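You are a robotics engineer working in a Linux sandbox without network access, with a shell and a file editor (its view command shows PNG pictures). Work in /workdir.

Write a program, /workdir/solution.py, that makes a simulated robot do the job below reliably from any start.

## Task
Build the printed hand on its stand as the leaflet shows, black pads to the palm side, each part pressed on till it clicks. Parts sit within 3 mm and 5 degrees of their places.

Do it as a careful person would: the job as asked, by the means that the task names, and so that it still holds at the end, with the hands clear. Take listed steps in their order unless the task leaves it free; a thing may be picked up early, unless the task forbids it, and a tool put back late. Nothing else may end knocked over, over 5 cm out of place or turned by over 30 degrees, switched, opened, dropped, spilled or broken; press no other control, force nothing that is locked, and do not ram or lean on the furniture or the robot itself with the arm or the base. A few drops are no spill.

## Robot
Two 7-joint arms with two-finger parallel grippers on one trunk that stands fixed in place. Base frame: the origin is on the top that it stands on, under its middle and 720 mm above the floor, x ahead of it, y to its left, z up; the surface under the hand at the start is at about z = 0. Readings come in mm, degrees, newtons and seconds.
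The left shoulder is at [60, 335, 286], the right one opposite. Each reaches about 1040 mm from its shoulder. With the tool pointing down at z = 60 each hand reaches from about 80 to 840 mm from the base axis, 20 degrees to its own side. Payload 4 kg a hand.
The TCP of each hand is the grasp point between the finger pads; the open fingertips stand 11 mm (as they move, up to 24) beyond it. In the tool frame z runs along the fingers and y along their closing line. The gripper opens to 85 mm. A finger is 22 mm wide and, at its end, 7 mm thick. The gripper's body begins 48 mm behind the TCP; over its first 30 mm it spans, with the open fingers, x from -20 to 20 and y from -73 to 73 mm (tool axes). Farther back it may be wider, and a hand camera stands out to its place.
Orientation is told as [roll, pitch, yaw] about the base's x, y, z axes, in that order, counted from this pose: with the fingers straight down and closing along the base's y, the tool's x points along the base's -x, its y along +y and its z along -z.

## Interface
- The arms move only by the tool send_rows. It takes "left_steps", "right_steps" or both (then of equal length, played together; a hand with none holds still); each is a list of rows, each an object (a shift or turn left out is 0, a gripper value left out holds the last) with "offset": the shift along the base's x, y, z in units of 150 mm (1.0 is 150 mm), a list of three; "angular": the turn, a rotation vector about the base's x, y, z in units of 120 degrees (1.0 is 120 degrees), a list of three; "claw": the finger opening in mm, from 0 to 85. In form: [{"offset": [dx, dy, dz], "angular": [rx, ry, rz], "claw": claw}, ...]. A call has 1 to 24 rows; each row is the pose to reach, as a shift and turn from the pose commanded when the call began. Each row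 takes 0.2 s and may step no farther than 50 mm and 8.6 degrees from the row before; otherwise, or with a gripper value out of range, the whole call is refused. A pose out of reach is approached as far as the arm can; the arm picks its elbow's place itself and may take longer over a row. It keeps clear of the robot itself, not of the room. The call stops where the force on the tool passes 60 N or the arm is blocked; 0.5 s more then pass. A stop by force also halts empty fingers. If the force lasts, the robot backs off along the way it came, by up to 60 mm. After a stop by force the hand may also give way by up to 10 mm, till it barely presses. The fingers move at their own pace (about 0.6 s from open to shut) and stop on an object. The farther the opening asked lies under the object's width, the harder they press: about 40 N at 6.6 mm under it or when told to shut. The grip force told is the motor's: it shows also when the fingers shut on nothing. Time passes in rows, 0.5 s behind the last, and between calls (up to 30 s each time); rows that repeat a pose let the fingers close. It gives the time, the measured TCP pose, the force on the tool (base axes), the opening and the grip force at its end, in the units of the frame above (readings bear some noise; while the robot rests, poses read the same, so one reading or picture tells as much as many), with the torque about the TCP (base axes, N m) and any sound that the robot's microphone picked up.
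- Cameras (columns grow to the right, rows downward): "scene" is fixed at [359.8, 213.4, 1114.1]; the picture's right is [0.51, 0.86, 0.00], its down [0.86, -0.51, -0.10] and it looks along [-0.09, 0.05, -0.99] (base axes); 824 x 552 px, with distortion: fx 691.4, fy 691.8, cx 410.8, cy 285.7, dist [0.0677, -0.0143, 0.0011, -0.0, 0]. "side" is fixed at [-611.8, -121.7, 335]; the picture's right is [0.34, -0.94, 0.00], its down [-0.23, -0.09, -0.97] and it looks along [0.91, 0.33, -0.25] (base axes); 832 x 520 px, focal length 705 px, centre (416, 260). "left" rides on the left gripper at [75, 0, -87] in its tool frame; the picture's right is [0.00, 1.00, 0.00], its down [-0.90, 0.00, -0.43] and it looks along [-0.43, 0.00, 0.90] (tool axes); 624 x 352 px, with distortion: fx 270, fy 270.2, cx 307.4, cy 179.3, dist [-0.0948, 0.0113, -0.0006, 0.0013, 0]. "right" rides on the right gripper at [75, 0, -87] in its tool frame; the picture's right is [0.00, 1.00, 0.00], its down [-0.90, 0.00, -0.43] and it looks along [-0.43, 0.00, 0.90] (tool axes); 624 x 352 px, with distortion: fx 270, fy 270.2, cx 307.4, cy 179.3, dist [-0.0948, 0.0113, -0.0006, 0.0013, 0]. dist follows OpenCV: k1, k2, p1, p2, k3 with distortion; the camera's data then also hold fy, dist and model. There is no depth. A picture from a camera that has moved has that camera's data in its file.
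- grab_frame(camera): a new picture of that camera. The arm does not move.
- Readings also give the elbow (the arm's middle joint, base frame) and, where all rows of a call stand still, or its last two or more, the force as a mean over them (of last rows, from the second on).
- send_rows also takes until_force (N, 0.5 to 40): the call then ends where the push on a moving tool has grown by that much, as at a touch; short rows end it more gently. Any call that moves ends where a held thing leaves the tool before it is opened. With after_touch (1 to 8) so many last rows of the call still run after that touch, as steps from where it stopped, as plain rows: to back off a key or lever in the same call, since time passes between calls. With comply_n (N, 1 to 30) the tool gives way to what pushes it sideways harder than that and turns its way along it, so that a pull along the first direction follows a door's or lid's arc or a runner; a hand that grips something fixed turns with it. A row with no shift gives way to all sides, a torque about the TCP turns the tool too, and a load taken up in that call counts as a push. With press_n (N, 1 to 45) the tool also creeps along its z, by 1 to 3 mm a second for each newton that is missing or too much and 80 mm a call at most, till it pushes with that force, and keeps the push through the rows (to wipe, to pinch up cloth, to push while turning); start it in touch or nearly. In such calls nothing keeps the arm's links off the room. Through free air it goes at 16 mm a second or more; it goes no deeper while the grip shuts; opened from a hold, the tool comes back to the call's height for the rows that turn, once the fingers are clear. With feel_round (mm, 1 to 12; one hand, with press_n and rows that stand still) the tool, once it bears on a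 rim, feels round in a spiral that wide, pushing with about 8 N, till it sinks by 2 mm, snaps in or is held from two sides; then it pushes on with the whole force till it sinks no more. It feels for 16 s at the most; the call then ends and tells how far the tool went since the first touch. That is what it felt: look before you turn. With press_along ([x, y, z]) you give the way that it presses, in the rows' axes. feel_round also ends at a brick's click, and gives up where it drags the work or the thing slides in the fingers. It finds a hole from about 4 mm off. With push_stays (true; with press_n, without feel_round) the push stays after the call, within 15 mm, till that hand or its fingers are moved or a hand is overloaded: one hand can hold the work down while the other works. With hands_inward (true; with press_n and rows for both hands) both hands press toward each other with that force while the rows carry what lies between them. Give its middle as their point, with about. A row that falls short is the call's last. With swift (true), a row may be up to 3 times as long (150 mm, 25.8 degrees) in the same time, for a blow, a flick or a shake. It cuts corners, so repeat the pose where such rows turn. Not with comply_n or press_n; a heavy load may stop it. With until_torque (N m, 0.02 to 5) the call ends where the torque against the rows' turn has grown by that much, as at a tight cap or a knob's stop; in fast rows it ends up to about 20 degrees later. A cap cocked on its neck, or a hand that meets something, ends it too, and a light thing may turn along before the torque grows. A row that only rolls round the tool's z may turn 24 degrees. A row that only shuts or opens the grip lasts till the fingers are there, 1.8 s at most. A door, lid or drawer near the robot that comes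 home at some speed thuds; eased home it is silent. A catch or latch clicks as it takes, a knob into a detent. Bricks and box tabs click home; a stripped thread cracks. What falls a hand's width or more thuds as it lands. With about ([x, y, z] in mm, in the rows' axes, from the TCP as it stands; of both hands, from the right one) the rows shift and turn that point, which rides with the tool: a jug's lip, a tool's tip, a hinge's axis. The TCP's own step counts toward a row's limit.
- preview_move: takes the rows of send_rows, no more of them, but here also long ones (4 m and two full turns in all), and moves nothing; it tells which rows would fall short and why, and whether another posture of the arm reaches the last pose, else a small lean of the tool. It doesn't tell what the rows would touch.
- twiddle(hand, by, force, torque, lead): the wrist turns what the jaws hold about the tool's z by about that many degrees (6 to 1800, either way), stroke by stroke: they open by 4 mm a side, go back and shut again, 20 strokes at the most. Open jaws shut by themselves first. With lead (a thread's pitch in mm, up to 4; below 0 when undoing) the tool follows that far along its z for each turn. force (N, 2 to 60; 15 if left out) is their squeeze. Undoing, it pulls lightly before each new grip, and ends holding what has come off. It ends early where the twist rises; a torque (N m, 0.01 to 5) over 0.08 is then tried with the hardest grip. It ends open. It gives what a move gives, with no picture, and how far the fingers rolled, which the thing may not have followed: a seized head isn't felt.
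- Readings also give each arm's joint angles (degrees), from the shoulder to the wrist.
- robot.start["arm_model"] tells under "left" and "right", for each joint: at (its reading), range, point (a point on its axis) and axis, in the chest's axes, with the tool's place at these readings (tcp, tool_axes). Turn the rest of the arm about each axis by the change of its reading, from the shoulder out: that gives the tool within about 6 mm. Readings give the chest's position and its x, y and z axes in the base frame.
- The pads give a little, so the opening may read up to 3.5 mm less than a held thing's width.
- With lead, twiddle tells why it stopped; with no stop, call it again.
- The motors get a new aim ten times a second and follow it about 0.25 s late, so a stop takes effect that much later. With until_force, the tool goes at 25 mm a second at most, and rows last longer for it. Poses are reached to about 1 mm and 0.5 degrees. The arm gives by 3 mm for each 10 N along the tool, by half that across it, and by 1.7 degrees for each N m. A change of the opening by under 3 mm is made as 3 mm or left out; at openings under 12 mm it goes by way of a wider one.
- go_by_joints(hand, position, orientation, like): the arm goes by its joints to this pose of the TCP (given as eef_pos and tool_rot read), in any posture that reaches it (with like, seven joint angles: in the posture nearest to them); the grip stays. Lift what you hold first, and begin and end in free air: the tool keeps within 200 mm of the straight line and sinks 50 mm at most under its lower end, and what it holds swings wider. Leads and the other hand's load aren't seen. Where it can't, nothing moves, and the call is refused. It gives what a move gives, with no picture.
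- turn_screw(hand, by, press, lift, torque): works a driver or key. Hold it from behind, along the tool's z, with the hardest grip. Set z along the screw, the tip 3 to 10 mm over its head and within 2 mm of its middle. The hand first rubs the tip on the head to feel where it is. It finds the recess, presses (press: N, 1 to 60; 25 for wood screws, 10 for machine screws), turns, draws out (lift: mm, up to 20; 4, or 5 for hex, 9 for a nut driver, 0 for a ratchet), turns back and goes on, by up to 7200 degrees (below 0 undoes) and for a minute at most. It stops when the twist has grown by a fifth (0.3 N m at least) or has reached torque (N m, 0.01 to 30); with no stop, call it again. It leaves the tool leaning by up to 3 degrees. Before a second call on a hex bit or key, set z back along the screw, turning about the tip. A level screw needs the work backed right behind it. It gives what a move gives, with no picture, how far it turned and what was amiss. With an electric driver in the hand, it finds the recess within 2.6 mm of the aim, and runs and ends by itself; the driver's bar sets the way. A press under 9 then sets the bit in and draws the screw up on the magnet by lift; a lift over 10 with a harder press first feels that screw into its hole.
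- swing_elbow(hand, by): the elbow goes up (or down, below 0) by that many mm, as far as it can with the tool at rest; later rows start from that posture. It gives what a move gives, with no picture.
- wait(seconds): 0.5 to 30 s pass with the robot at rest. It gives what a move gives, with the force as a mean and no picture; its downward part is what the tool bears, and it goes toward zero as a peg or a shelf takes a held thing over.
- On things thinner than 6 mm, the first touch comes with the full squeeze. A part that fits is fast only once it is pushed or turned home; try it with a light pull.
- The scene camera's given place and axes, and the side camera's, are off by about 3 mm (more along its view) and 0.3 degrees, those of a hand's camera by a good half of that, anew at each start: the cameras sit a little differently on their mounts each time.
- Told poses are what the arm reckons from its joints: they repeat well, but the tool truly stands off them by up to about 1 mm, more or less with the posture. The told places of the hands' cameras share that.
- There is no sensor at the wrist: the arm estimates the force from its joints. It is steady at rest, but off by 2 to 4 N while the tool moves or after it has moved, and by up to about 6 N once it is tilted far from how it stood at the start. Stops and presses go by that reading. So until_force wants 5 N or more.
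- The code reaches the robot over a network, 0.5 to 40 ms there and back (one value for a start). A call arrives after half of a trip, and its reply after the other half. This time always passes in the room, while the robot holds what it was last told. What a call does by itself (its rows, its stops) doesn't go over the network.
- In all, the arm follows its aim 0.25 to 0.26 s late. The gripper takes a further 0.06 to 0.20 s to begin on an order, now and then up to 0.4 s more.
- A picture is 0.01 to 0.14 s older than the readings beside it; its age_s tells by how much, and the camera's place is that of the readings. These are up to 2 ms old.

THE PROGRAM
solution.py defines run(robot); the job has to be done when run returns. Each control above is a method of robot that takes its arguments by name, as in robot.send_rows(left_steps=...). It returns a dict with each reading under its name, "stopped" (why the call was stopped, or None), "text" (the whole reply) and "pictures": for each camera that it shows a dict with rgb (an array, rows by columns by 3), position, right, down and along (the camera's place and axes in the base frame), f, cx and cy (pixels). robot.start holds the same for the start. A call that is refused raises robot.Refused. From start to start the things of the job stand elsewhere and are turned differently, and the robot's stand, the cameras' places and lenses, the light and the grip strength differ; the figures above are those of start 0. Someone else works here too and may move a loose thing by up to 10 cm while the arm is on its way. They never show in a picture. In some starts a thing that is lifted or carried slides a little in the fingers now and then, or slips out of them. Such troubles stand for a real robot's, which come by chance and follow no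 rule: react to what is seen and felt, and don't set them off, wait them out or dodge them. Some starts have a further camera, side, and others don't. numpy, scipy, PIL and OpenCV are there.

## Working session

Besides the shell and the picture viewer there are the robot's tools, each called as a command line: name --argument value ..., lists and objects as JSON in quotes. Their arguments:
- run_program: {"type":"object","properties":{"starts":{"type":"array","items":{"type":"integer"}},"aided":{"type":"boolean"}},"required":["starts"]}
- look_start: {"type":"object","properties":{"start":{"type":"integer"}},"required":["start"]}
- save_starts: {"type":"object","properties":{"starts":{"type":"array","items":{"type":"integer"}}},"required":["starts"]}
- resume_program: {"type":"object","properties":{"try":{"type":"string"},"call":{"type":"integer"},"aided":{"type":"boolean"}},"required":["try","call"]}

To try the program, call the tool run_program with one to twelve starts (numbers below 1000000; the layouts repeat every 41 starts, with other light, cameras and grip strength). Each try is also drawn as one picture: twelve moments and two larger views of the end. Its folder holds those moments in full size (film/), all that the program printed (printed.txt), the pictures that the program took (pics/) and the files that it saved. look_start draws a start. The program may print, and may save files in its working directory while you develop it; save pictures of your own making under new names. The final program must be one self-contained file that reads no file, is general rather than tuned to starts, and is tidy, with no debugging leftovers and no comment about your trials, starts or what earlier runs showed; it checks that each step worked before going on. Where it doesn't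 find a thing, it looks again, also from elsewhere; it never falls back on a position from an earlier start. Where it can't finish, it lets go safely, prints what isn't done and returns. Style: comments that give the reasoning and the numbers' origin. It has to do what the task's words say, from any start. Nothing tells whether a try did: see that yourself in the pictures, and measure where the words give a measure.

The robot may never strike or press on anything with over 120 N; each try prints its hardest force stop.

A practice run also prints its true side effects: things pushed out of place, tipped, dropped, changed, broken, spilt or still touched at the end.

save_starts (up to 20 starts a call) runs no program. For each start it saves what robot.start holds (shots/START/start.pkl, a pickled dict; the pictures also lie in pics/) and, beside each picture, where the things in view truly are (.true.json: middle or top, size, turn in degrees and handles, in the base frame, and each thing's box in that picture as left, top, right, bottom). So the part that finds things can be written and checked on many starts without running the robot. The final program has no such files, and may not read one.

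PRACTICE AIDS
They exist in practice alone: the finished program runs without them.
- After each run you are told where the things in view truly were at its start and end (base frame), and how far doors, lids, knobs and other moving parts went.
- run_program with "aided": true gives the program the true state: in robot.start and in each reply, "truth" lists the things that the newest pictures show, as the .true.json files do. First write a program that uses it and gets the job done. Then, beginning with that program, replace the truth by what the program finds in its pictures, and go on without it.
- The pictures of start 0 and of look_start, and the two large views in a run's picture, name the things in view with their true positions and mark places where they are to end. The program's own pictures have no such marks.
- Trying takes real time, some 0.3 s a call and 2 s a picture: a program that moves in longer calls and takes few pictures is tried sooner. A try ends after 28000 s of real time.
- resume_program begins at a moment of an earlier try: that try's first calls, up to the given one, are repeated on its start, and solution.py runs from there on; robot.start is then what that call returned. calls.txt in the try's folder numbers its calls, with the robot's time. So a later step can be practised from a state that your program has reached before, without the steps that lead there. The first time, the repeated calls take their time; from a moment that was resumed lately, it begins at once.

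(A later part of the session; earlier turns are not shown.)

```bash
cd /workdir && cat src/a_model.py src/a_parts.py
```

```text
"""Builds the printed hand on its stand, in the leaflet's order.

The fixed camera finds the stand, the leaflet and most parts. The hand cameras
are calibrated on the stand and then tell the parts apart and find their pads.
Each part is gripped across its pad, measured in the fingers and pressed on
till it clicks. A part that can't be gripped that way where it is (too near the
robot, hemmed in, fallen over) is first stood on a free spot of the table.

Lengths are in mm, angles in degrees, forces in N; poses are 4 x 4 matrices.
"""
import copy
import itertools
from collections import Counter, namedtuple
from operator import attrgetter

import cv2
import numpy as np
from scipy.ndimage import map_coordinates
from scipy.sparse.csgraph import dijkstra
from scipy.spatial import cKDTree
from scipy.spatial.transform import Rotation


class Setback(Exception):
    """A step didn't work; it is worth looking afresh and trying again."""


class DeadEnd(Exception):
    """Trying again won't help."""


# ---------------------------------------------------------------------- poses

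def shift(x=0.0, y=0.0, z=0.0):
    pose = np.eye(4)
    pose[:3, 3] = x, y, z
    return pose


def spin(vector):
    pose = np.eye(4)
    pose[:3, :3] = cv2.Rodrigues(np.radians(np.asarray(vector, float)))[0]
    return pose


def spin_of(pose):
    return Rotation.from_matrix(pose[..., :3, :3]).as_rotvec(degrees=True)


def flat(x=0.0, y=0.0, yaw=0.0):
    return shift(x, y) @ spin([0, 0, yaw])


def yaw_of(pose):
    return np.degrees(np.arctan2(pose[..., 1, 0], pose[..., 0, 0]))


def upright(pose):
    return pose[2, 2] > 0.9


def upside_down(pose):
    return pose[2, 2] < -0.9


def lean_of(tool):
    """How far the fingers are from pointing straight down."""
    return np.degrees(np.arccos(np.clip(-tool[..., 2, 2], -1, 1)))


def wrap(angle):
    return (angle + 180) % 360 - 180


def moved(pose, points):
    """Points (n, 3) carried by one pose or by a stack of poses."""
    return np.asarray(points) @ np.swapaxes(pose[..., :3, :3], -1, -2) + pose[..., None, :3, 3]


def between(start, goal, share):
    pose = spin(share * spin_of(goal @ inverse(start))) @ start
    pose[:3, 3] = start[:3, 3] + share * (goal[:3, 3] - start[:3, 3])
    return pose


def camera_pose(picture):
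    pose = np.eye(4)
    pose[:3] = np.transpose([picture[key] for key in ("right", "down", "along", "position")])
    return pose


def length(vectors):
    return np.linalg.norm(vectors, axis=-1)


def unit(vectors):
    return vectors / np.maximum(length(vectors), 1e-9)[..., None]


inverse = np.linalg.inv
BY_COST = attrgetter("cost")
SQUARE = np.array([(-1, -1, 1), (-1, 1, 1), (1, -1, 1), (1, 1, 1)], float)
DOWN = np.diag([-1.0, 1.0, -1.0, 1.0])      # the tool at roll = pitch = yaw = 0


# ------------------------------------------------------------------ obstacles

Solid = namedtuple("Solid", "pose half skin")     # a box, grown all round by its skin


def box(pose, low, high, skin=0.0):
    low, high = np.array(low, float), np.array(high, float)
    return Solid(pose @ shift(*(low + high) / 2), (high - low) / 2, skin)


def rod(start, end, radius):
    along = np.array(end, float) - start
    pose = shift(*start)
    pose[:3, :3] = Rotation.align_vectors([unit(along)], [[0, 0, 1]])[0].as_matrix()
    return box(pose, (0, 0, 0), (0, 0, length(along)), radius)


def corners(xs, ys, zs):
    return np.array(list(itertools.product(xs, ys, zs)), float)


def distance(points, solids):
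    """How far each point is from the nearest solid; below zero inside one."""
    points = np.asarray(points, np.float32)
    columns = np.ascontiguousarray(points.reshape(-1, 3).T)
    nearest = np.full(columns.shape[1], 1e4, np.float32)
    for pose, half, skin in solids:
        pose = pose.astype(np.float32)
        out = np.abs(pose[:3, :3].T @ (columns - pose[:3, 3:])) - half.astype(np.float32)[:, None]
        gap = np.sqrt((np.maximum(out, 0) ** 2).sum(0)) + np.minimum(out.max(0), 0)
        nearest = np.minimum(nearest, gap - np.float32(skin))
    return nearest.reshape(points.shape[:-1])


def screened(points, eye, solids):
    """Which of the points have a solid between them and the eye."""
    if not solids:
        return np.zeros(len(points), bool)
    poses, halves, skins = (np.array(column) for column in zip(*solids))
    backs, bounds = inverse(poses), (halves + skins[:, None])[:, None]
    start = moved(backs, [eye])
    way = moved(backs, points) - start + 1e-9
    near, far = (-bounds - start) / way, (bounds - start) / way
    enter = np.minimum(near, far).max(2, initial=0)
    leave = np.maximum(near, far).min(2, initial=1)
    # Where a line of sight crosses a solid's bounds, some of its points are tried on the shape.
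    k, n = np.nonzero(enter < leave)
    tried = start[k] + np.linspace(enter[k, n], leave[k, n], 7).T[:, 1:-1, None] * way[k, n, None]
    hit = length(np.maximum(np.abs(tried) - halves[k, None], 0)).min(1) <= skins[k]
    return np.isin(np.arange(len(points)), n[hit])


def trunk_solids(skin):
    """The mast between the arms: foot, cross plate, leaning tube and head (measured)."""
    base = np.eye(4)
    return [rod((0, 0, 0), (0, 0, 45), 50 + skin),
            box(base, (-115, -28, 85), (74, 28, 110), skin),
            box(base, (-115, -36, 85), (-45, 36, 122), skin),
            rod((0, 0, 110), (-170, 0, 760), 20 + skin),
            box(base, (-205, -55, 760), (-125, 55, 850), skin)]


# The stand is screwed to the bench, so the furniture is told in its frame: x to
# the thumb's side, y away from the PALM SIDE label. All measured in pictures.
TABLE_LOW, TABLE_HIGH = np.array([-650, -330]), np.array([650, 470])
PLATE = np.array([65, 45, 8])       # a top corner of the stand's plate
SEAT_HEIGHT = 26.0                  # top of its black block
# The leaflet's sloping board, told from the middle of the ground that it stands on.
BOARD = shift(0, -19, 135) @ spin([60, 0, 0])
BOARD_HALF = np.array([210, 151, 0])


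def wall_solids(stand):
    """Pegboard wall, the spools hanging on it and the side wall, with 35 mm to spare."""
    return [box(stand, (-2000, 478, -100), (2000, 900, 2000), 35),
            box(stand, (-700, 390, 490), (560, 900, 900), 20),
            box(stand, (1010, -2000, -100), (1500, 2000, 2000), 35)]


def stand_solids(stand, skin):
    """The plate, the block and its peg."""
    return [box(stand, PLATE * (-1, -1, 0), PLATE, skin),
            box(stand, (-30, -18, 0), (30, 18, SEAT_HEIGHT), skin),
            box(stand, (-11, -7, 0), (11, 7, 41), skin)]


def ground_at(stand, point):
    """The height of what a loose thing rests on there: the bench or the stand's plate."""
    return PLATE[2] * (np.abs(moved(inverse(stand), [point])[0, :2]) < PLATE[:2]).all()


def leaflet_solids(leaflet, skin):
    """The board, and three steps that fill the room of its prop."""
    return ([box(leaflet @ BOARD, -BOARD_HALF - (0, 0, 5), BOARD_HALF, skin)]
            + [box(leaflet, (-210, y, 0), (210, 97, z), skin)
               for y, z in ((-70, 40), (-30, 110), (20, 195))])


def finger_reach(opening):
    """The fingers swing on 57 mm links, so their tips draw back as they open."""
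    return min(24.0, np.sqrt(57.2 ** 2 - (opening / 2 - 4.9) ** 2) - 32)


def finger_solids(tool, opening):
    """The fingers and their links, as they stand in their own camera's way."""
    y, tip = opening / 2, finger_reach(opening)
    solids = []
    for side in (tool, tool @ spin([0, 0, 180])):
        link = side @ shift(0, y, tip - 36) @ spin([30, 0, 0])
        solids += [box(side, (-12, y - 1, tip - 50), (12, y + 14, tip + 1)),
                   box(link, (-20, -3, -60), (20, 30, 0)),
                   box(side, (-20, 10, -70), (20, 60, tip - 50))]
    return solids


def gripper_balls(opening):
    """Balls (x, y, z, radius) in the tool frame that fill out the hand, as measured."""
    y, tip = opening / 2, finger_reach(opening)
    finger = [(x, y + 3.5, tip - 3.5, 3.8) for x in (-7.5, 0, 7.5)]
    finger += [(x, y + 6.5, tip - z, 6.5) for x in (-4.5, 4.5) for z in (12, 22, 32)]
    finger += [(x, y + 8, tip - 45, 8) for x in (-11, 11)]
    finger += [(0, y + 20, tip - 51, 14), (0, 42 + y / 2, tip - 68, 15), (0, 60, tip - 90, 16),
               (0, 8 + y / 2, -48, 19), (0, 20, -72, 22), (63, 28, -152, 23)]
    middle = [(0, 0, -z, 40) for z in range(112, 290, 32)]
    middle += [(82, 0, -97, 23), (55, 0, -110, 13), (63, 0, -152, 23), (-43, 0, -100, 23)]
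    return np.array(finger + [(x, -y, z, r) for x, y, z, r in finger] + middle, float)
# ---------------------------------------------------------------------- parts
# A part's frame lies in the mouth of its socket: z up, x to the thumb's side,
# the black pad towards -y. Sizes were measured in close pictures.

PEG = 10.0          # height of the small pegs
HALF = 9.5          # half the width of a link or fingertip
PAD_MIDDLE = 13.0   # the grip's middle, beyond the TCP: 11 mm short of the fingers' ends
LEANS = 0, 15, -15, 30, -30, 45, -45, 58, -58       # of the hand, about its closing line

# A convex piece of a thing's picture. Its rim is brighter inside (sign 1), darker (-1) or either
# (0), and is lost within the pieces in `hidden`. A flat one only shows from where it is `facing`.
Piece = namedtuple("Piece", "corners sign hidden facing", defaults=((), None))
# A grip's tool pose is told in the part's frame. A direct one also serves to press the part on.
Grip = namedtuple("Grip", "tool width direct")


def rounded(half_x, half_y, radius, z):
    """A level rectangle with rounded corners."""
    return np.vstack([corners(np.array([-1, 1]) * (half_x - radius * (1 - np.cos(angle))),
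                              np.array([-1, 1]) * (half_y - radius * (1 - np.sin(angle))), [z])
                      for angle in np.linspace(0, np.pi / 2, 5)])


def grip_at(x, z, yaw, lean):
    return shift(x, 0, z) @ spin([0, 0, yaw]) @ spin([0, lean, 0]) @ DOWN @ shift(z=-PAD_MIDDLE)


# The plate's rounded rim shows 2 mm under its top. Its sides can shine like that top, so its
# near edges are left out.
LABEL = Piece(corners((-20, 20), [-17.5], (11, 22)), 1, facing=(0, -1, 0.2))
STAND = [Piece(SQUARE * (PLATE - (0, 0, 2)), 1, [Piece(SQUARE * (PLATE - (2, 2, 8)), 1)]),
         Piece(np.vstack([rounded(28, 17, 8, 6), rounded(28, 17, 8, SEAT_HEIGHT)]), -1, [LABEL])]


class Part:
    """A link or a fingertip."""
    width = 2 * HALF    # between the fingers
    socket = PEG        # how far it sinks onto its peg
    hover = 65          # carried this far over its seat, it clears the tallest link
    play = (0.4, 0.3, 2, 0.3, 0.5, 0.5)     # in the jaws, along and about its own axes

    def __init__(self, name, colour, step, height, pegged, under, peg):
        self.name, self.colour, self.step = name, colour, step
        self.under = under              # the part whose peg it goes onto
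        self.seat = shift(*peg) @ (under.seat if under else np.eye(4))      # in the stand's frame
        self.height, self.pegged = height, pegged
        self.top = height - PEG if pegged else height
        self.middle = np.array([0, 0, self.top / 2 + 3 * pegged])
        self.pieces = self.outline()
        self.body = np.vstack([piece.corners for piece in self.pieces if piece.sign >= 0])
        self.grips = self.ways_to_grip()

    def outline(self):
        """Its coloured body and peg, then the pad and the two steel pins that have no colour."""
        circle = 3.2 * np.exp(1j * np.radians(range(0, 360, 45)))
        pad = corners((-5.6, 5.6), (-9.3, -10), (4, self.top - (4 if self.pegged else 8.5)))
        marks = [Piece(pad, -1, facing=(0, -1, 0))]
        marks += [Piece(np.c_[np.full(8, side * HALF), circle.real, 5 + circle.imag], -1,
                        facing=(side, 0, 0)) for side in (1, -1)]
        foot = rounded(HALF, HALF, 5.5, 0)
        if not self.pegged:
            dome = [rounded(*np.cos(a) * np.array([9.1, 9.1, 5.5]), self.top - 10 * (1 - np.sin(a)))
                    for a in np.radians([0, 25, 50, 75])]
            return [Piece(np.vstack([foot] + dome), 1, marks)] + marks
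        body = Piece(np.vstack([foot, rounded(9, 9, 5.5, self.top - 1.3),
                                rounded(7.7, 7.7, 4.5, self.top)]), 1)
        key = np.array([(-5.2, 3.7), (5.2, 3.7), (3.2, -3.7), (-3.2, -3.7)])
        peg = Piece(np.vstack([np.c_[key * size, np.full(4, self.top + z)]
                               for size, z in ((1, 0), (1, PEG - 2.5), (0.68, PEG))]), 1)
        return [body._replace(hidden=[peg] + marks), peg._replace(hidden=[body])] + marks

    def pieces_at(self, pose):
        """Those of its pieces that it is best measured by in that pose."""
        return self.pieces

    def faint(self, pose):
        """The share of their outline that may be lost in shade or glare."""
        return 0.6

    def grounded(self, pose):
        """That attitude, resting on the bench with its middle over the origin."""
        x, y, _ = moved(pose, [self.middle])[0]
        return shift(-x, -y, -moved(pose, self.body)[:, 2].min()) @ pose

    def halfway_up(self, pose):
        """Attitudes to put it down in where one go won't stand it up: from its head, a side."""
        return [spin([90, 0, 0]) @ flat(yaw=yaw) for yaw in range(0, 360, 90) if upside_down(pose)]

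    def ways_to_grip(self):
        """Only an upright grip across the pad is direct: it fits between the built fingers."""
        z = max(14, (self.top - 9) * self.pegged)       # the fingers end above its foot
        return [self.grip(grip_at(0, z, yaw, lean), lean == 0 and yaw % 180 == 0)
                for yaw in range(0, 360, 15) for lean in LEANS]

    def grip(self, tool, direct=False):
        return Grip(tool, 2 * np.abs(moved(inverse(tool), self.body)[:, 1]).max(), direct)

    def solids(self, pose, skin):
        body = box(pose, (-4.5, -4.5, 3), (4.5, 4.5, self.top - 4), 5 + skin)
        peg = box(pose, (-5.2, -3.7, self.top), (5.2, 3.7, self.height), skin)
        return [body, peg] if self.pegged else [body]

    def balls(self):
        return np.array([(0, 0, z, 11) for z in np.linspace(8, self.height - 10, 3)])


class Palm(Part):
    """The palm: a slab on a narrow wrist, with a ledge for the thumb."""
    TOP, LEDGE = 84.0, 40.0
    PEGS = 35.25, 11.75, -11.75, -35.25     # along its top, one for each finger
    ON_EDGE = spin([0, -66, 0])     # resting on the slope between its wrist and its plain end
    width, socket, hover = 26, 15, 42
    play = (1.5, 0.4, 2, 0.4, 2, 1)

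    def __init__(self):
        super().__init__("palm", "white", 2, self.TOP + PEG, True, None, (0, 0, SEAT_HEIGHT))

    def outline(self):
        """Its slab, ledge and wrist, which in a shadow are darker than the bench; then its pads."""
        profiles = ([(-28, 16), (28, 15), (47, 40), (47, 84), (-47, 84), (-44, 38)],
                    [(28, 15), (73, 26), (75, 30), (75, 40), (47, 40)],
                    [(-26, 0), (26, 0), (28, 15), (-28, 16)])
        blocks = [Piece(np.array([(x, y, z) for x, z in profile for y in (-12.5, 12.5)]), 0)
                  for profile in profiles]
        pads = [Piece(corners(xs, [-13.5], zs), -1, facing=(0, -1, 0))
                for xs, zs in (((-23, 34), (28, 55)), ((-38, 38), (60, 77)))]
        return [block._replace(hidden=[other for other in blocks if other is not block])
                for block in blocks] + pads

    def pieces_at(self, pose):
        """Upright, its sides are dim: there its upward faces and its upper pad serve better."""
        if not upright(pose):
            return self.pieces
        slab = Piece(corners((-47, 48), (-14, 14), (self.LEDGE - 1, self.TOP)), 0)
        return [Piece(corners((-47, 47), (-13, 13), [self.TOP]), 0),
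                Piece(corners((47, 75), (-13, 13), [self.LEDGE]), 0, [slab]), self.pieces[-1]]

    def faint(self, pose):
        return 0.35 if upright(pose) else 0.5

    def halfway_up(self, pose):
        return [self.ON_EDGE]

    def ways_to_grip(self):
        """Pressing on wants a grip over the socket; the others only serve to fetch it."""
        ways = [(0, 0), (0, 15), (0, -15), (25, 0), (-25, 0)]
        ways += [(33 * side, lean * side) for side in (1, -1) for lean in (20, 40, 60)]
        grips = [Grip(grip_at(x, self.TOP - 13, 0, lean) @ flat(yaw=yaw), self.width, x == 0)
                 for x, lean in ways for yaw in (0, 180)]
        # Lying flat it is too wide, but for its wrist and from the thumb's peg to the slope below.
        ends = (shift(63, 0, 37) @ spin([0, 76, 0]), self.width), (spin([0, 180, 0]), 55)
        return grips + [Grip(end @ grip_at(0, 0, yaw, lean * side), width, False)
                        for (end, width), yaw, side, lean
                        in itertools.product(ends, (90, 270), (1, -1), (32, 45, 58, 75, 90))]

    def solids(self, pose, skin):
        return [box(pose, (-47, -13, 0), (47, 13, self.TOP), skin),
                box(pose, (47, -13, 20), (75, 13, self.LEDGE), skin),
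                box(pose, (-41, -4, self.TOP), (41, 4, self.height), skin),
                box(pose, (58, -4, self.LEDGE), (69, 4, self.LEDGE + PEG), skin)]

    def balls(self):
        return np.array([(x, 0, z, 18) for z, xs in ((14, (-14, 14)), (42, (-32, 0, 32)),
                                                     (36, [60]), (72, (-34, 0, 34))) for x in xs])


def parts_of_the_hand():
    """All parts by the leaflet's steps (step 1 is the stand); within a step, the lowest first."""
    palm = Palm()
    thumb = Part("thumb link", "red", 3, 44, True, palm, (63.7, 0, Palm.LEDGE))
    parts = [palm, thumb, Part("thumb tip", "red", 4, 29, False, thumb, (0, 0, thumb.top))]
    # Per finger, the heights of long link, short link and tip.
    fingers = {"orange": (48, 35, 25), "blue": (52, 38, 26), "green": (49, 36, 25),
               "yellow": (41, 31, 23)}
    for (colour, heights), x in zip(fingers.items(), Palm.PEGS):
        under, peg = palm, (x, 0, Palm.TOP)
        names = f"long {colour} link", f"short {colour} link", f"{colour} fingertip"
        for step, name, height in zip((5, 6, 7), names, heights):
            parts.append(Part(name, colour, step, height, step < 7, under, peg))
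            under, peg = parts[-1], (0, 0, parts[-1].top)
    return sorted(parts, key=lambda part: (part.step, part.seat[2, 3] + part.height))


PARTS = parts_of_the_hand()
PALM = PARTS[0]
```

```bash
cd /workdir && cat src/e_plan.py
```

```text
# ------------------------------------------------------------------- planning

BACK_OFF = 55.0     # the hand comes and goes this far along its own axis: more than a link's height
WIDE = 85.0         # fingers wide open, out of their camera's way

Way = namedtuple("Way", "cost arm grip opening")


def backed_off(tool, mm=BACK_OFF):
    return tool @ shift(z=-mm)


def from_above(tool):
    """Whether the fingers close level and lean no more than the hand's body allows."""
    return abs(tool[2, 1]) < 0.2 and lean_of(tool) < 62


def grips_for(thing):
    grips = [grip for grip in thing.part.grips if from_above(thing.pose @ grip.tool)]
    if thing.standing() or thing.part is PALM:
        return grips
    # To be fetched out of a corner, a fallen part may be taken any way round, or by its ends.
    heading = yaw_of(thing.pose if upside_down(thing.pose) else thing.pose @ spin([0, 90, 0]))
    level = inverse(thing.pose) @ shift(*thing.middle()) @ flat(yaw=heading)
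    return grips + [thing.part.grip(level @ grip_at(0, 0, yaw, lean))
                    for yaw in range(0, 360, 15) for lean in LEANS]


def onward_grips(thing):
    """The grip, either way round, that leans least in standing a fallen part up, or halfway up."""
    grips = grips_for(thing)
    for attitude in [np.eye(4)] + thing.part.halfway_up(thing.pose):
        both = np.array([thing.pose, attitude])
        if able := [grip for grip in grips if from_above(attitude @ grip.tool)]:
            return sorted(able, key=lambda grip: round(lean_of(both @ grip.tool).max()))[:2]
    return []


def raised(tools, floor=2):
    """The tools raised, where need be, till the fingers' lowest corner is at that height."""
    tools = tools.copy()
    tools[..., 2, 3] += np.maximum(floor - moved(tools, SQUARE * (11, 17, 24))[..., 2].min(-1), 0)
    return tools


class Planner:
    """Finds poses and routes that keep the arms, and what they hold, clear of everything."""

    def __init__(self, bench):
        self.bench = bench
        self.rests = {}
        self.trails = {arm.side: [] for arm in bench.arms}      # waypoints that have served lately
        self.tried = []     # part, arm and tool pose of each grip that has been gone for
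        self.chance = np.random.default_rng(0)

    def obstacles(self, arm, skip=None, resting=True):
        """The other arm counts as at rest, since it goes there before this one works."""
        other = self.bench.other(arm)
        joints = self.rests[other][1] if resting else None
        return (self.bench.solids(1, [skip], arm.stand) + wall_solids(self.bench.stand)
                + other.solids(20, joints))

    @staticmethod
    def hand_room(tools, opening, solids):
        balls = gripper_balls(opening)
        places = moved(tools, balls[:, :3])
        return (np.minimum(distance(places, solids), 4 * places[..., 2] - 3 * balls[:, 3])
                - balls[:, 3]).min(-1)

    @staticmethod
    def link_room(arm, joints, solids):
        places, radii = arm.link_balls(joints)
        return (distance(places, solids) - radii).min(-1) - 8

    def room(self, arm, tools, opening, solids, back=0):
        """The least gap round arm and hand at each pose and on the way back from it."""
        room = self.hand_room(tools, opening, solids)
        for mm in np.linspace(0, back, 5)[1:] if back else []:
            free = room > 0
            hand = self.hand_room(backed_off(tools[free], mm), opening, solids)
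            room[free] = np.minimum(room[free], hand)
        for mm in {0, back}:
            free = room > 0
            if free.any():
                joints, good = arm.posture(backed_off(tools[free], mm))
                links = np.where(good, self.link_room(arm, joints, solids), -1)
                room[free] = np.minimum(room[free], links)
        return room

    def room_to_look(self, arm, tools):
        """The same for fingers that may come shut and open only there."""
        solids = self.obstacles(arm)
        return np.min([self.room(arm, tools, WIDE, solids), self.hand_room(tools, 45, solids),
                       self.hand_room(tools, 5, solids)], 0)

    # Routes.

    def choose_rest(self, arm):
        """High up and drawn in, as far from the stand and the other arm as the walls allow."""
        polar = np.array([(arm.outward * bearing, radius, 340.0, 0, 0, 0)
                          for radius in (240, 300) for bearing in range(-50, 71, 10)])
        poses = arm.unpolar(polar)
        solids = wall_solids(self.bench.stand) + trunk_solids(20)
        rooms = self.room(arm, poses, WIDE, solids).reshape(2, -1)
        free = rooms > min(25, rooms.max() - 8)
        # It has to get there, so the first bearing that is blocked ends the choice.
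        blocked = np.maximum.accumulate(~free & np.maximum.accumulate(free, 1), 1)
        merit = arm.outward * polar[:, 0] + 0.1 * polar[:, 1]
        pose = poses[np.argmax(merit + 1000 * (free & ~blocked).ravel())]
        self.rests[arm] = pose, arm.posture(pose[None])[0][0]

    def route(self, arm, goal, solids, refused=(), care=1.0):
        """The quickest clear chain of joint moves to the goal, as poses and postures; or None.

        Rows would let the elbow wander off on long ways, so these go by the joints. Where no
        roomy route is found, it looks for a tighter one (less `care`) among more waypoints.
        """
        ends, trail = np.array([arm.aim, goal]), self.trails[arm.side]
        poses = np.array([*ends, *trail, *self.waypoints(arm, ends, 0 if care == 1 else 250)])
        joints, good = arm.posture(poses)
        good &= self.hand_room(poses, arm.opening, solids) > 3
        good &= self.link_room(arm, joints, solids) > 0
        good[:2], joints[0] = True, arm.joints
        poses, joints, known = poses[good], joints[good], good[:2 + len(trail)].sum()
        turns = np.abs(joints[:, None] - joints).max(2)
        balls = gripper_balls(arm.opening)
        if arm.held:
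            load = arm.held.balls()
            balls = np.vstack([balls, np.c_[moved(arm.hold, load[:, :3]), load[:, 3]]])

        def gaps(tools, postures):
            """The room round the hand, under it, and round the arm."""
            places = moved(tools, balls[:, :3])
            # The bench counts as 50 mm high, since a link may have been moved to anywhere on it.
            return np.transpose([(distance(places, solids) - balls[:, 3]).min(1),
                                 (places[..., 2] - balls[:, 3]).min(1) - 50,
                                 self.link_room(arm, postures, solids)])

        at_ends = np.minimum(gaps(ends, joints[:2]) - 2, 3)
        if at_ends[1, [0, 2]].min() < -4:
            return None
        errors = np.zeros((len(poses), 3))      # of the arm's model, known only at the ends
        errors[:2] = (ends - arm.forward(joints[:2])[0])[:, :3, 3]

        def clear(i, j):
            postures = np.linspace(joints[i], joints[j], int(turns[i, j] / 1.5) + 13)
            tools = arm.forward(postures)[0]
            tools[:, :3, 3] += np.linspace(errors[i], errors[j], len(tools))
            # Near its ends a route may be as tight as they are; elsewhere it keeps 15 mm off.
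            away = length(tools[:, None, :3, 3] - ends[:, :3, 3])[..., None]
            needed = np.minimum((at_ends + 0.1 * care * away).min(1), (15 * care, 6, 5 * care))
            return (gaps(tools, postures) > needed).all()

        costs = turns + 20                  # a stop takes as long as 20 degrees
        if care < 1:
            costs[:known, :known] /= 4      # the way that led into a maze leads out of it again
            costs[costs > 110] = 0          # new ways through one are found in short legs
        for leg in refused:
            costs[np.ix_(*np.abs(leg[:, None] - joints).max(2) < 8)] = 0
        checked = set()
        for _ in range(int(300 / care)):
            before = dijkstra(costs, indices=0, return_predecessors=True)[1]
            if before[1] < 0:
                break
            chain = [1]
            while chain[0]:
                chain.insert(0, before[chain[0]])
            for leg in zip(chain, chain[1:]):
                if leg not in checked and not clear(*leg):
                    costs[leg] = costs[leg[::-1]] = 0
                    break
                checked.add(leg)
            else:
                self.trails[arm.side] = trail[-24:] + list(poses[chain[:-1]])
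                return [(poses[k], joints[k]) for k in chain[1:]]
        return self.route(arm, goal, solids, refused, 0.3) if care == 1 else None

    def can_carry(self, thing, way, goal):
        """Whether there will be a route to the goal once the thing is lifted."""
        solids = self.obstacles(way.arm, thing)
        arm = copy.copy(way.arm)
        arm.aim = backed_off(thing.pose @ way.grip.tool)
        arm.joints, arm.opening = arm.posture(arm.aim[None])[0][0], way.grip.width
        arm.held, arm.hold = thing.part, inverse(way.grip.tool)
        return self.route(arm, goal, solids) is not None

    def waypoints(self, arm, ends, scattered):
        """Poses behind and above both ends and between them, and so many more by chance."""
        first, last = arm.polar(ends)
        points = [arm.polar(backed_off(ends, mm)) for mm in (50, 110)]
        for end, far in ((first, last), (last, first), ((first + last) / 2,) * 2):
            points.append([(end[0], radius, end[2] + rise, *turned)
                           for rise in (45, 110, 200, 290) if end[2] + rise < 480
                           for radius in {end[1], max(end[1] - 90, 240), 280, min(end[1] + 90, 460)}
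                           for turned in {tuple(end[3:]), (far[3], 0, 0)}])
        points.append(np.linspace(first, last, scattered) + self.chance.normal(
            (0, 0, 80, 0, 0, 0), (12, 90, 80, 50, 12, 12), (scattered, 6)))
        return arm.unpolar(np.vstack([each for each in points if len(each)]))

    # Places to look from.

    def viewpoints(self, arm, targets, lowest):
        """Tool poses, drawn by chance, whose camera has one of the targets in its picture."""
        count, draw = 500, self.chance.uniform
        poses = np.tile(np.eye(4), (count, 1, 1))
        pitch = self.chance.choice([0, 0, 0, 15, 30, -15], count)
        poses[:, :3, :3] = Rotation.from_euler("ZY", np.c_[draw(-180, 180, count), -pitch],
                                               degrees=True).as_matrix() @ DOWN[:3, :3]
        cameras = poses @ arm.camera
        rays = np.c_[draw(-0.95, 0.95, count), draw(-0.45, 0.4, count), np.ones(count)]
        rays = (cameras[:, :3, :3] @ rays[..., None])[..., 0]
        targets = targets[self.chance.integers(len(targets), size=count)]
        drop = lowest + 220 * draw(0, 1, count) ** 2 + cameras[:, 2, 3] - targets[:, 2]
        poses[:, :3, 3] = targets + rays * (drop / rays[:, 2])[:, None] - cameras[:, :3, 3]
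        return poses[rays[:, 2] < -0.45]

    def best_views(self, lens, spots, worth, lowest, last_arm):
        """Arms and poses to look from, the best first.

        Each of `spots` is a set of points that must all show; worth(eyes) tells what it would
        bring to see each spot from each eye.
        """
        choices = []
        for arm in self.bench.arms:
            tools = self.viewpoints(arm, np.array([points.mean(0) for points, _ in spots]), lowest)
            cameras = tools @ arm.camera
            gains = worth(cameras[:, :3, 3]).astype(float)
            for k, (points, _) in enumerate(spots):
                hidden = screened(moved(inverse(tools), points).reshape(-1, 3), arm.camera[:3, 3],
                                  finger_solids(np.eye(4), WIDE - 6))
                gains[:, k] *= (lens[arm].frames(lens[arm].pixels(points, cameras), 14).all(1)
                                & ~hidden.reshape(len(tools), -1).any(1))
            effort = np.abs(arm.polar(tools) - arm.polar(arm.aim[None])) @ (5, 1, 1, 2, 3, 3)
            gains /= (1 + effort / 1500 + 0.7 * (arm is not last_arm))[:, None]
            best = np.argsort(-gains.sum(1))[:250]
            best = best[self.room_to_look(arm, tools[best]) > 15][:40]
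            for i in best:
                gain = sum(gains[i, k] for k, (points, solids) in enumerate(spots)
                           if gains[i, k] and not screened(points, cameras[i, :3, 3], solids).any())
                if gain > 0:
                    choices.append((gain, arm, tools[i]))
        return [choice[1:] for choice in sorted(choices, key=lambda choice: -choice[0])]

    # Grips.

    def can_seat(self, arm, part, grip):
        if arm.stand is None or not grip.direct:
            return False
        tool = arm.stand @ part.seat @ grip.tool
        tools = np.array([shift(z=z) @ tool for z in np.linspace(0, part.hover, 4)])
        return (self.room(arm, tools, part.width + 12, self.obstacles(arm)) > 0).all()

    def failures(self, part, arm, tool):
        """How often much the same grip has come to nothing, since the part is still there."""
        changes = [inverse(tool) @ old for *who, old in self.tried if who == [part, arm]]
        return sum(length(each[:3, 3]) < 20 and length(spin_of(each)) < 20 for each in changes)

    def ways_to_lift(self, thing, grips):
        """Every arm and opening that can take the thing by one of the grips, the best first."""
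        ways, plain = [], thing.pose @ np.array([grip.tool for grip in grips])
        aside = backed_off(plain, 13)
        aside[:, 2] = plain[:, 2]
        # Shallower grips, by their cost: at the stand's plate the fingers must stop higher, at a
        # column or the mast they must stop short, and by the stand's block both.
        depths = {0: raised(plain), 65: raised(plain, PLATE[2] + 2), 70: raised(aside),
                  130: raised(backed_off(plain, 7), PLATE[2] + 2)}
        for arm, gap, shallow in itertools.product(self.bench.arms, (17, 10), depths):
            tools, solids = depths[shallow], self.obstacles(arm, thing)
            openings = gap + 1 + 3 * np.round([(grip.width - 1) / 3 for grip in grips])
            for opening in set(openings):
                some = np.flatnonzero(openings == opening)
                rooms = self.room(arm, tools[some], opening, solids, BACK_OFF)
                for k, room in zip(some[rooms > 0], rooms[rooms > 0]):
                    failures = self.failures(thing.part, arm, tools[k])
                    grip = Grip(inverse(thing.pose) @ tools[k], grips[k].width,
                                grips[k].direct and not shallow and not failures)
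                    cost = lean_of(tools[k]) + 25 * max(0, grip.width - thing.part.width - 1) ** 0.5
                    cost += 6 * max(0, 8 - room) + 15 * (gap < 12) + shallow + 150 * failures
                    ways.append(Way(cost, arm, grip, opening))
        return sorted(ways, key=BY_COST)

    def direct_ways(self, thing, last_arm):
        """The ways to lift it that also serve to press it on, with their travel counted in."""
        direct, part = [], thing.part
        # Only on the bench is it sure to stand straight; on a peg it can hang askew.
        if not thing.standing() or thing.pose[2, 3] > 3:
            return direct
        for way in self.ways_to_lift(thing, [grip for grip in part.grips if grip.direct]):
            arm, tool = way.arm, way.grip.tool
            if self.can_seat(arm, part, way.grip):
                stops = np.array([arm.aim, thing.pose @ tool, arm.stand @ part.seat @ tool])
                twists = arm.polar(stops)[:, 3]
                effort = (np.abs(np.diff(twists)).sum() / 20 + 12 * (arm is not last_arm)
                          + np.maximum(np.abs(twists[1:]) - 140, 0).sum())
                direct.append(way._replace(cost=way.cost + effort))
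        return sorted(direct, key=BY_COST)

    def free_spots(self, thing, keep_off):
        """Points on the bench with room round them, the handiest first."""
        bench = self.bench
        spots = bench.grid(35, 20, 70)
        free = distance(spots, bench.solids(1, [thing]))
        effort = length(spots - thing.middle()) + 0.5 * length(spots - bench.stand[:3, 3])
        effort += 6 * np.maximum(80 - free, 0)
        effort += 5 * np.maximum(140 - spots[:, 0], 0)      # better well before the mast
        if keep_off is not None:
            effort += 10 * np.maximum(150 - length(spots - keep_off), 0)
        effort[free < (85 if thing.part is PALM else 35)] = np.inf
        return spots[np.argsort(effort)] * (1, 1, 0)

    def stopovers(self, thing, ways, keep_off=None):
        """Ways to lift the thing, each with a pose on a free spot where it is easier to take.

        It is stood up for a direct grip. A fallen part that the hand can't lean in on far
        enough for that is put down again, turned so that it can. So is one that is partly
        hidden in a column's foot, since its ends may have been mixed up. A fingertip on its head
        and a palm that lies flat take two goes.
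        """
        part, middle = thing.part, thing.middle()
        nexts = [(arm, grip) for arm, grip in itertools.product(self.bench.arms, part.grips)
                 if grip.direct and lean_of(grip.tool) < 1 and self.can_seat(arm, part, grip)]
        if thing.standing() or min(length(middle - arm.base) for arm in self.bench.arms) > 70:
            yield from self.ways_to_put(thing, ways, np.eye(4), nexts, keep_off)
        for pose in [] if thing.standing() else part.halfway_up(thing.pose) + [thing.pose]:
            there = Thing(part.colour, part.grounded(pose), part)
            nexts = list(itertools.product(self.bench.arms, onward_grips(there)))
            yield from self.ways_to_put(thing, ways, there.pose, nexts, keep_off)

    def ways_to_put(self, thing, ways, attitude, nexts, keep_off):
        """Ways and poses to put the thing down in that attitude for one of the next grips."""
        def cost(way):
            leans = lean_of(np.array([thing.pose, attitude]) @ way.grip.tool)
            return way.cost + leans.max() - leans[0]

        ways = sorted((way for way in ways if from_above(attitude @ way.grip.tool)), key=cost)[:16]
        spots = self.free_spots(thing, keep_off)
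        for batch in (spots[:25], spots[25:100:2], spots[100:300:4]) if ways else ():
            poses = np.array([flat(x, y, yaw) for x, y, _ in batch for yaw in range(0, 360, 30)])
            poses, handy = poses @ attitude, np.zeros(len(poses), bool)
            for arm, grip in nexts:
                # A spot must still serve when the part ends up a little off it.
                inward = shift(*15 * unit(arm.base - batch.mean(0)))
                handy |= np.all([self.room(arm, raised(off @ poses @ grip.tool), grip.width + 17,
                                           self.obstacles(arm, thing), BACK_OFF) > 5
                                 for off in (np.eye(4), inward)], 0)
            for way in ways if handy.any() else ():
                arm, tools = way.arm, raised(poses[handy] @ way.grip.tool)
                rooms = self.room(arm, tools, way.opening, self.obstacles(arm, thing), BACK_OFF)
                change = arm.polar(tools) - arm.polar((thing.pose @ way.grip.tool)[None])
                costs = np.abs(change) @ (6, 1, 0, 2, 4, 4) + 20 * np.maximum(6 - rooms, 0)
                if rooms.max() > 0:
                    yield way, poses[handy][np.where(rooms > 0, costs, np.inf).argmin()]
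```

```bash
cd /workdir && cat src/f_job.py
```

```text
# ------------------------------------------------------------------------ job

TRIES = 12      # at one part; a stop on the bench takes one, and so does each setback
ROUND = 24      # so many looks with the hand cameras cover the whole bench


class Job:
    """The work itself, each step checked before the next."""

    def __init__(self, robot):
        self.bench = Bench(robot)
        self.plan = Planner(self.bench)
        self.lens = {arm: View(robot.start["pictures"][arm.side]) for arm in self.bench.arms}
        self.busy = None        # the arm that is away from its rest
        self.overviews = []     # the first, wide pictures
        self.looks = 0

    # Getting about.

    def rest(self, arm):
        if not self.travel(arm, self.plan.rests[arm][0]):
            raise Setback(f"the {arm.side} arm finds no way to its rest")
        self.busy = None

    def travel(self, arm, goal, opening=None):
        """Takes the hand to the goal, its fingers as narrow as may be; tells if there was a way."""
        if self.busy not in (arm, None):
            self.rest(self.busy)
        if opening and opening < arm.opening - 3:
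            arm.fingers(opening)
        # The robot has its own idea of a clear way; a leg that it refuses is planned round.
        solids, refused = self.plan.obstacles(arm, resting=False), []
        while len(refused) < 4 and (route := self.plan.route(arm, goal, solids, refused)):
            self.busy = arm
            try:
                for pose, joints in route:
                    arm.swing(pose, joints)
            except self.bench.robot.Refused:
                refused.append(np.array([arm.joints, joints]))
                continue
            if opening and opening > arm.opening + 3:
                arm.fingers(opening)
            return True
        return False

    # Finding things.

    def get_bearings(self):
        """Finds the stand and the leaflet, and with them where the arms may go."""
        bench, views = self.bench, self.overviews
        views += [bench.picture(arm) for arm in [None] + bench.arms]
        # At 350 mm the fingers are well above the leaflet, the tallest thing on the bench. An
        # arm may hide the stand, so they draw in and then part till it shows.
        for turn, draw in ((0, 0), (0, 120), (20, 0)):
            for arm in bench.arms:
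                polar = arm.polar(arm.aim[None])
                polar[0, :2] += turn * arm.outward, -draw
                polar[0, 1:3] = np.maximum(polar[0, 1:3], (260, 350))
                arm.move(arm.line(arm.unpolar(polar)[0]), WIDE)
            views += [bench.picture(arm) for arm in [None] + bench.arms]
            found = (pose for pose in map(find_stand, views[-6:]) if pose is not None)
            bench.stand = next(found, None)
            if bench.stand is not None:
                break
        else:
            raise DeadEnd("the stand isn't to be seen")
        bench.leaflet = find_leaflet(views, bench.stand)
        for arm in bench.arms:
            self.plan.choose_rest(arm)

    def get_ready(self):
        """Takes the arms out of the fixed camera's view, and then calibrates their own."""
        bench, views = self.bench, self.overviews
        # The arm that is farther out goes first, so that the other needn't pass it.
        for arm in sorted(bench.arms, key=lambda arm: -arm.aim[1, 3] * arm.outward):
            self.rest(arm)
        views.append(bench.picture())
        bench.leaflet = find_leaflet(views, bench.stand)
        for view in views[::-1]:
            bench.take_in(view)
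        for arm in bench.arms:
            if arm.stand is None:
                self.calibrate(arm)
        views.clear()

    def calibrate(self, arm):
        """Views of the stand from four sides tell how the camera sits, and where the stand is."""
        bench, views = self.bench, []
        sides = np.array([bench.stand @ flat(yaw=yaw) for yaw in range(0, 360, 90)])
        sides = sides[np.argsort(arm.polar(sides @ DOWN)[:, 3])]    # the wrist turns one way
        # Where the hand can't be right over the stand, it gets as near to that as it can.
        shifts = itertools.product((0, -30, 30, -70), (0, -35, 35), (0, 40), (0, -25, 25, -45, 45))
        shifts = np.array([flat(yaw=yaw) @ shift(x + 10, y, z)
                           for x, y, z, yaw in sorted(shifts, key=lambda each: np.abs(each).sum())])
        # The first, high view makes sure of what stands round about before the hand goes low.
        for side, height in zip(sides[[0, 0, 1, 2, 3]], (300, 85, 125, 85, 125)):
            tools = side @ shifts @ shift(z=height) @ DOWN
            tools = tools[self.plan.room_to_look(arm, tools) > 12]
            if any(self.travel(arm, tool, WIDE) for tool in tools[:3]):
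                views.append(bench.picture(arm))
                if len(views) == 1:
                    self.overviews += views
                    bench.leaflet = find_leaflet(self.overviews, bench.stand)
                    bench.take_in(views[0])
        if len(views) < 3:
            raise Setback(f"the {arm.side} hand can't get round the stand")
        solids = [solid for thing in bench.things for solid in thing.solids(1)]
        # The fixed camera may place it 15 mm wrong, about as much as a fit pulls in.
        start = next(pose for pose in (find_stand(views[0]), bench.stand) if pose is not None)
        # The mounts are off by some 2 mm (more along the view) and 0.2 degrees.
        best = fit(views, "white", STAND, start, (8, 8, 0.7, 0.1, 0.1, 2), (16, 9, 5, 3, 2, 2),
                   solids, (2, 2, 3, 0.2, 0.2, 0.25))
        if best.missed > 0.3:       # a true fit misses under 10 %, a false one half or more
            raise Setback("the stand doesn't show clearly")
        arm.mount = arm.mount @ best.mount
        arm.stand = shift(z=best.pose[2, 3]) @ flat(*best.pose[:2, 3], yaw_of(best.pose))
        bench.stand = flat(*best.pose[:2, 3], yaw_of(best.pose))
        for view in views[1:]:
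            bench.take_in(view)

    def look_from_best(self, spots, worth):
        # Till the palm is found, the fingers stay above its height.
        lowest = 130 if self.bench.loose("white") and not self.bench.coloured("white") else 85
        for arm, tool in self.plan.best_views(self.lens, spots, worth, lowest, self.busy)[:6]:
            if self.travel(arm, tool, WIDE):
                self.bench.look(arm)
                return True
        return False

    def inspect(self, things):
        """Looks at the things from where their sides show that haven't been seen yet."""
        headings = np.exp(1j * np.radians(range(0, 360, 30)))

        def shown(thing, eyes):
            """How well each side shows; beyond 220 mm a pad gets too small in the picture."""
            away = np.reshape(eyes, (-1, 3)) - thing.middle()
            square = unit(away)[:, :2] @ np.array([headings.real, headings.imag])
            return np.clip(square, 0, 0.65) * np.minimum(220 / length(away), 1)[:, None] ** 2

        def worth(eyes):
            news = [shown(thing, eyes) - 0.9 * shown(thing, thing.eyes).max(0, initial=0)
                    for thing in things]
            return np.maximum(news, 0).sum(2).T

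        screens = [self.bench.solids(1, [thing]) for thing in things]
        return self.look_from_best([(thing.extent(solids), solids)
                                    for thing, solids in zip(things, screens)], worth)

    def search(self):
        """Looks at as much as it can of the bench that is still unseen, the nearer part first."""
        bench, solids = self.bench, self.bench.solids(0)
        points = bench.unseen[distance(bench.unseen, solids) > 10]
        hand = (self.busy or bench.arms[0]).aim
        far = length(points - bench.stand[:3, 3]) + length(points - hand[:3, 3])
        points = points[np.argsort(far + self.plan.chance.uniform(0, 300, len(points)))]
        near, others = points[:25], points[25:]
        if len(near) and not self.look_from_best([(point + PATCH, solids) for point in near],
                                                 lambda eyes: length(eyes[:, None] - near) < 450):
            bench.unseen = others

    def survey(self, part):
        """Looks round till the part is known for sure; at first, till all of them are."""
        bench = self.bench
        for turn in range(5 * ROUND):
            if turn % ROUND == 0:
                bench.unseen = bench.grid(40, 15, 20)
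            if turn and turn % (2 * ROUND) == 0:    # every other round starts afresh
                bench.things = [thing for thing in bench.things if thing.colour != part.colour]
            if turn % 8 == 0:       # by then the arms hide other places from the fixed camera
                bench.look()
            wanted = PARTS if self.looks < ROUND and not bench.built else [part]
            colours = {each.colour for each in wanted if not bench.find(each)}
            if not colours:
                return bench.find(part)
            self.looks += 1
            doubtful = [thing for thing in bench.things
                        if not thing.sure and thing.colour in colours and len(thing.eyes) < 12]
            # Now and then it searches even so, lest a stubborn doubt take up all the looks.
            if not (doubtful and turn % 8 < 7 and self.inspect(doubtful)):
                self.search()
        raise DeadEnd(f"the {part.name} isn't to be found")

    # Handling parts.

    def recheck(self, arm, thing):
        """Measures the thing from close by; someone may have moved it meanwhile."""
        view, solids = self.bench.picture(arm), self.bench.solids(0, [thing])
        pieces = thing.part.pieces_at(thing.pose)
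        best = fit([view], thing.colour, pieces, thing.pose, on_ground(2, 4), (7, 4, 2), solids)
        if best.missed < thing.part.faint(thing.pose):
            thing.pose = best.pose
        elif screened(thing.extent(solids), view.pose[:3, 3], solids).mean() < 0.3:
            # A fallen part that lies tilted on the plate's edge is placed up to 8 mm wrong from
            # afar. A wider search mends that; its grip has to be planned anew all the same.
            best = fit([view], thing.colour, pieces, thing.pose, on_ground(5, 10),
                       (18, 12, 7, 4, 2), solids)
            thing.pose = best.pose
            if thing.standing() or best.missed > 0.5:
                self.bench.things.remove(thing)
                self.bench.take_in(view)
            raise Setback(f"the {thing.part.name} isn't where it was")

    def lift(self, thing, way):
        """Takes the thing; tells False, with nothing touched, if no route leads to it."""
        arm, part = way.arm, thing.part
        if not self.travel(arm, backed_off(thing.pose @ way.grip.tool), way.opening):
            return False
        self.recheck(arm, thing)
        self.plan.tried.append((part, arm, thing.pose @ way.grip.tool))
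        self.bench.handled = True
        try:
            if arm.touch(thing.pose @ way.grip.tool, 10):
                self.bench.things.remove(thing)
                raise Setback(f"the fingers met something on their way to the {part.name}")
            self.recheck(arm, thing)
            if length((thing.pose @ way.grip.tool - arm.pose)[:3, 3]) > 1.2:
                arm.move(arm.line(thing.pose @ way.grip.tool, step=5))
            self.bench.things.remove(thing)
            arm.fingers(0)
            # The pads give by up to 3.5 mm; across its corners a link is 3.4 mm wider.
            if not part.width - 4 < arm.opening < way.grip.width + (2 if way.grip.direct else 6):
                arm.fingers(way.opening)
                raise Setback(f"the fingers didn't close squarely on the {part.name}")
            # The jaws centre and square the part; only its place along them stays as it was.
            arm.held, arm.hold = part, inverse(way.grip.tool)
            arm.hold[[0, 2], 3] = (inverse(arm.pose) @ thing.pose)[[0, 2], 3]
        finally:
            arm.move(arm.line(backed_off(arm.aim), step=14))
        return True

    def measure_hold(self, arm):
        """Finds out whether the part has slid in the fingers, and to where."""
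        if not arm.holding():
            raise Setback(f"the {arm.held.name} has slipped out")
        pose = find_held(self.bench.picture(arm), arm)
        if pose is not None:
            arm.hold = inverse(arm.pose) @ pose

    def carry(self, arm, pose):
        """Brings the held part to the pose and measures it in the fingers there."""
        if not self.travel(arm, pose @ inverse(arm.hold)):
            raise Setback(f"no clear way for the {arm.held.name}")
        self.measure_hold(arm)

    def let_go(self, arm, opening):
        arm.fingers(opening)
        arm.held = None
        arm.move(arm.line(backed_off(arm.aim), step=14))

    def set_down(self, arm, pose, opening):
        part = arm.held
        self.carry(arm, backed_off(pose @ inverse(arm.hold)) @ arm.hold)
        if not arm.touch(shift(z=8) @ pose @ inverse(arm.hold), 8):
            arm.touch(raised(shift(z=-6) @ pose @ inverse(arm.hold), 0.5), 6, step=2)
        self.bench.things.append(Thing(part.colour, pose, part))
        self.let_go(arm, opening)
        self.bench.look(arm)

    def press_on(self, arm):
        """Sets the held part on its peg and pushes till it clicks."""
        part = arm.held
        seat = arm.stand @ part.seat

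        def tool(height):
            return shift(z=height) @ seat @ inverse(arm.hold)

        def height():
            return (arm.pose @ arm.hold - seat)[2, 3]

        self.carry(arm, shift(z=part.hover) @ seat)
        arm.move(arm.line(tool(part.hover - 3)))
        arm.sounds.clear()
        if not arm.touch(tool(part.socket + 6), 8):
            for _ in range(3):
                if length((arm.pose - tool(0))[:2, 3]) > 0.6:
                    arm.move([tool(part.socket + 6)])
            arm.touch(tool(-12), 6)
        if height() < -9 and part.under:
            self.bench.built.remove(part.under)
            arm.move(arm.line(tool(part.hover), step=10))
            raise Setback(f"the {part.under.name} has come off again")
        # The peg's chamfer takes up 1.5 mm; farther off, the part comes to rest on its top.
        if part.socket / 2 < height() < part.socket + 5:
            arm.press(20, 1, feel_round=5)
        if not arm.clicked() and height() > part.socket - 3:
            arm.move(arm.line(tool(part.hover), step=10))
            raise Setback(f"the {part.name} doesn't go onto its peg")
        for force in (28, 36):      # push fits take up to 24 N
            if not arm.clicked():
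                arm.press(force, 2.4)
        # One that is jammed would pull those under it apart; let go, it rights itself.
        self.let_go(arm, part.width + 12)
        if not arm.clicked():
            self.bench.things.append(Thing(part.colour, seat, part, sure=True))
            raise Setback(f"the {part.name} didn't click")
        self.bench.built.append(part)

    def move_aside(self, thing, keep_off=None):
        """Puts the thing on a free spot; tells whether there was a way to do that."""
        ways = self.plan.ways_to_lift(thing, grips_for(thing))
        for way, pose in self.plan.stopovers(thing, ways, keep_off):
            goal = backed_off(pose @ way.grip.tool)
            if self.plan.can_carry(thing, way, goal) and self.lift(thing, way):
                self.set_down(way.arm, pose, way.opening)
                return True
        return False

    def add(self, part):
        """One go at the part: presses it on, or first moves it or what is in its way."""
        bench = self.bench
        thing = self.survey(part)
        others = sorted((other for other in bench.things if other.sure and other is not thing),
                        key=lambda other: length(other.middle() - thing.middle()))
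        seated = part.solids(bench.stand @ part.seat, 0)
        if any(distance(other.extent([]), seated).min() < 20 and self.move_aside(other)
               for other in others):
            return
        for way in self.plan.direct_ways(thing, self.busy)[:4]:
            goal = shift(z=part.hover) @ way.arm.stand @ part.seat @ way.grip.tool
            if self.plan.can_carry(thing, way, goal) and self.lift(thing, way):
                self.press_on(way.arm)
                return
        # A leaning hand comes low over the bench for some 130 mm.
        if not (self.move_aside(thing)
                or any(length(other.middle() - thing.middle()) < 130
                       and self.move_aside(other, thing.middle()) for other in others)):
            bench.things.remove(thing)
            raise Setback(f"the {part.name} can't be gripped where it is")

    def empty_hands(self):
        """Stands what a hand still holds on the bench, where it can be looked at afresh."""
        for arm in self.bench.arms:
            part, pose = arm.held, arm.pose @ arm.hold
            if not part:
                continue
            arm.fingers(0)
            if not arm.holding():
                arm.held, seat = None, arm.stand @ part.seat
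                if length((pose - seat)[:2, 3]) < 5:    # it may have dropped onto its peg
                    self.bench.things.append(Thing(part.colour, seat, part, sure=True))
                continue
            way = Way(0, arm, Grip(inverse(arm.hold), arm.opening, False), arm.opening + 17)
            for _, spot in self.plan.stopovers(Thing(part.colour, pose, part), [way]):
                if self.travel(arm, backed_off(spot @ way.grip.tool)):
                    self.set_down(arm, spot, way.opening)
                    break
            else:
                arm.touch(shift(z=-arm.aim[2, 3]) @ arm.aim, 6)
                self.let_go(arm, way.opening)

    def work(self):
        bench = self.bench
        self.get_bearings()
        tries = Counter()
        while bench.missing():
            part = bench.missing()[0]
            tries[part] += 1
            if tries[part] > TRIES:
                raise DeadEnd(f"the {part.name} isn't on after {TRIES} tries")
            try:
                self.empty_hands()
                if any(arm.stand is None for arm in bench.arms):
                    self.get_ready()
                self.add(part)
            except Setback as setback:
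                print(f"Setback: {setback}.")

    def withdraw(self):
        self.empty_hands()
        if self.busy:
            self.rest(self.busy)


def run(robot):
    job = Job(robot)
    for stage in (job.work, job.withdraw):
        try:
            stage()
        except (Setback, DeadEnd, robot.Refused) as trouble:
            print(f"Stopped: {trouble}.")
    left = [part.name for part in job.bench.missing()]
    print("Not pressed on: " + ", ".join(left) + "." if left else "The hand is built.")
```

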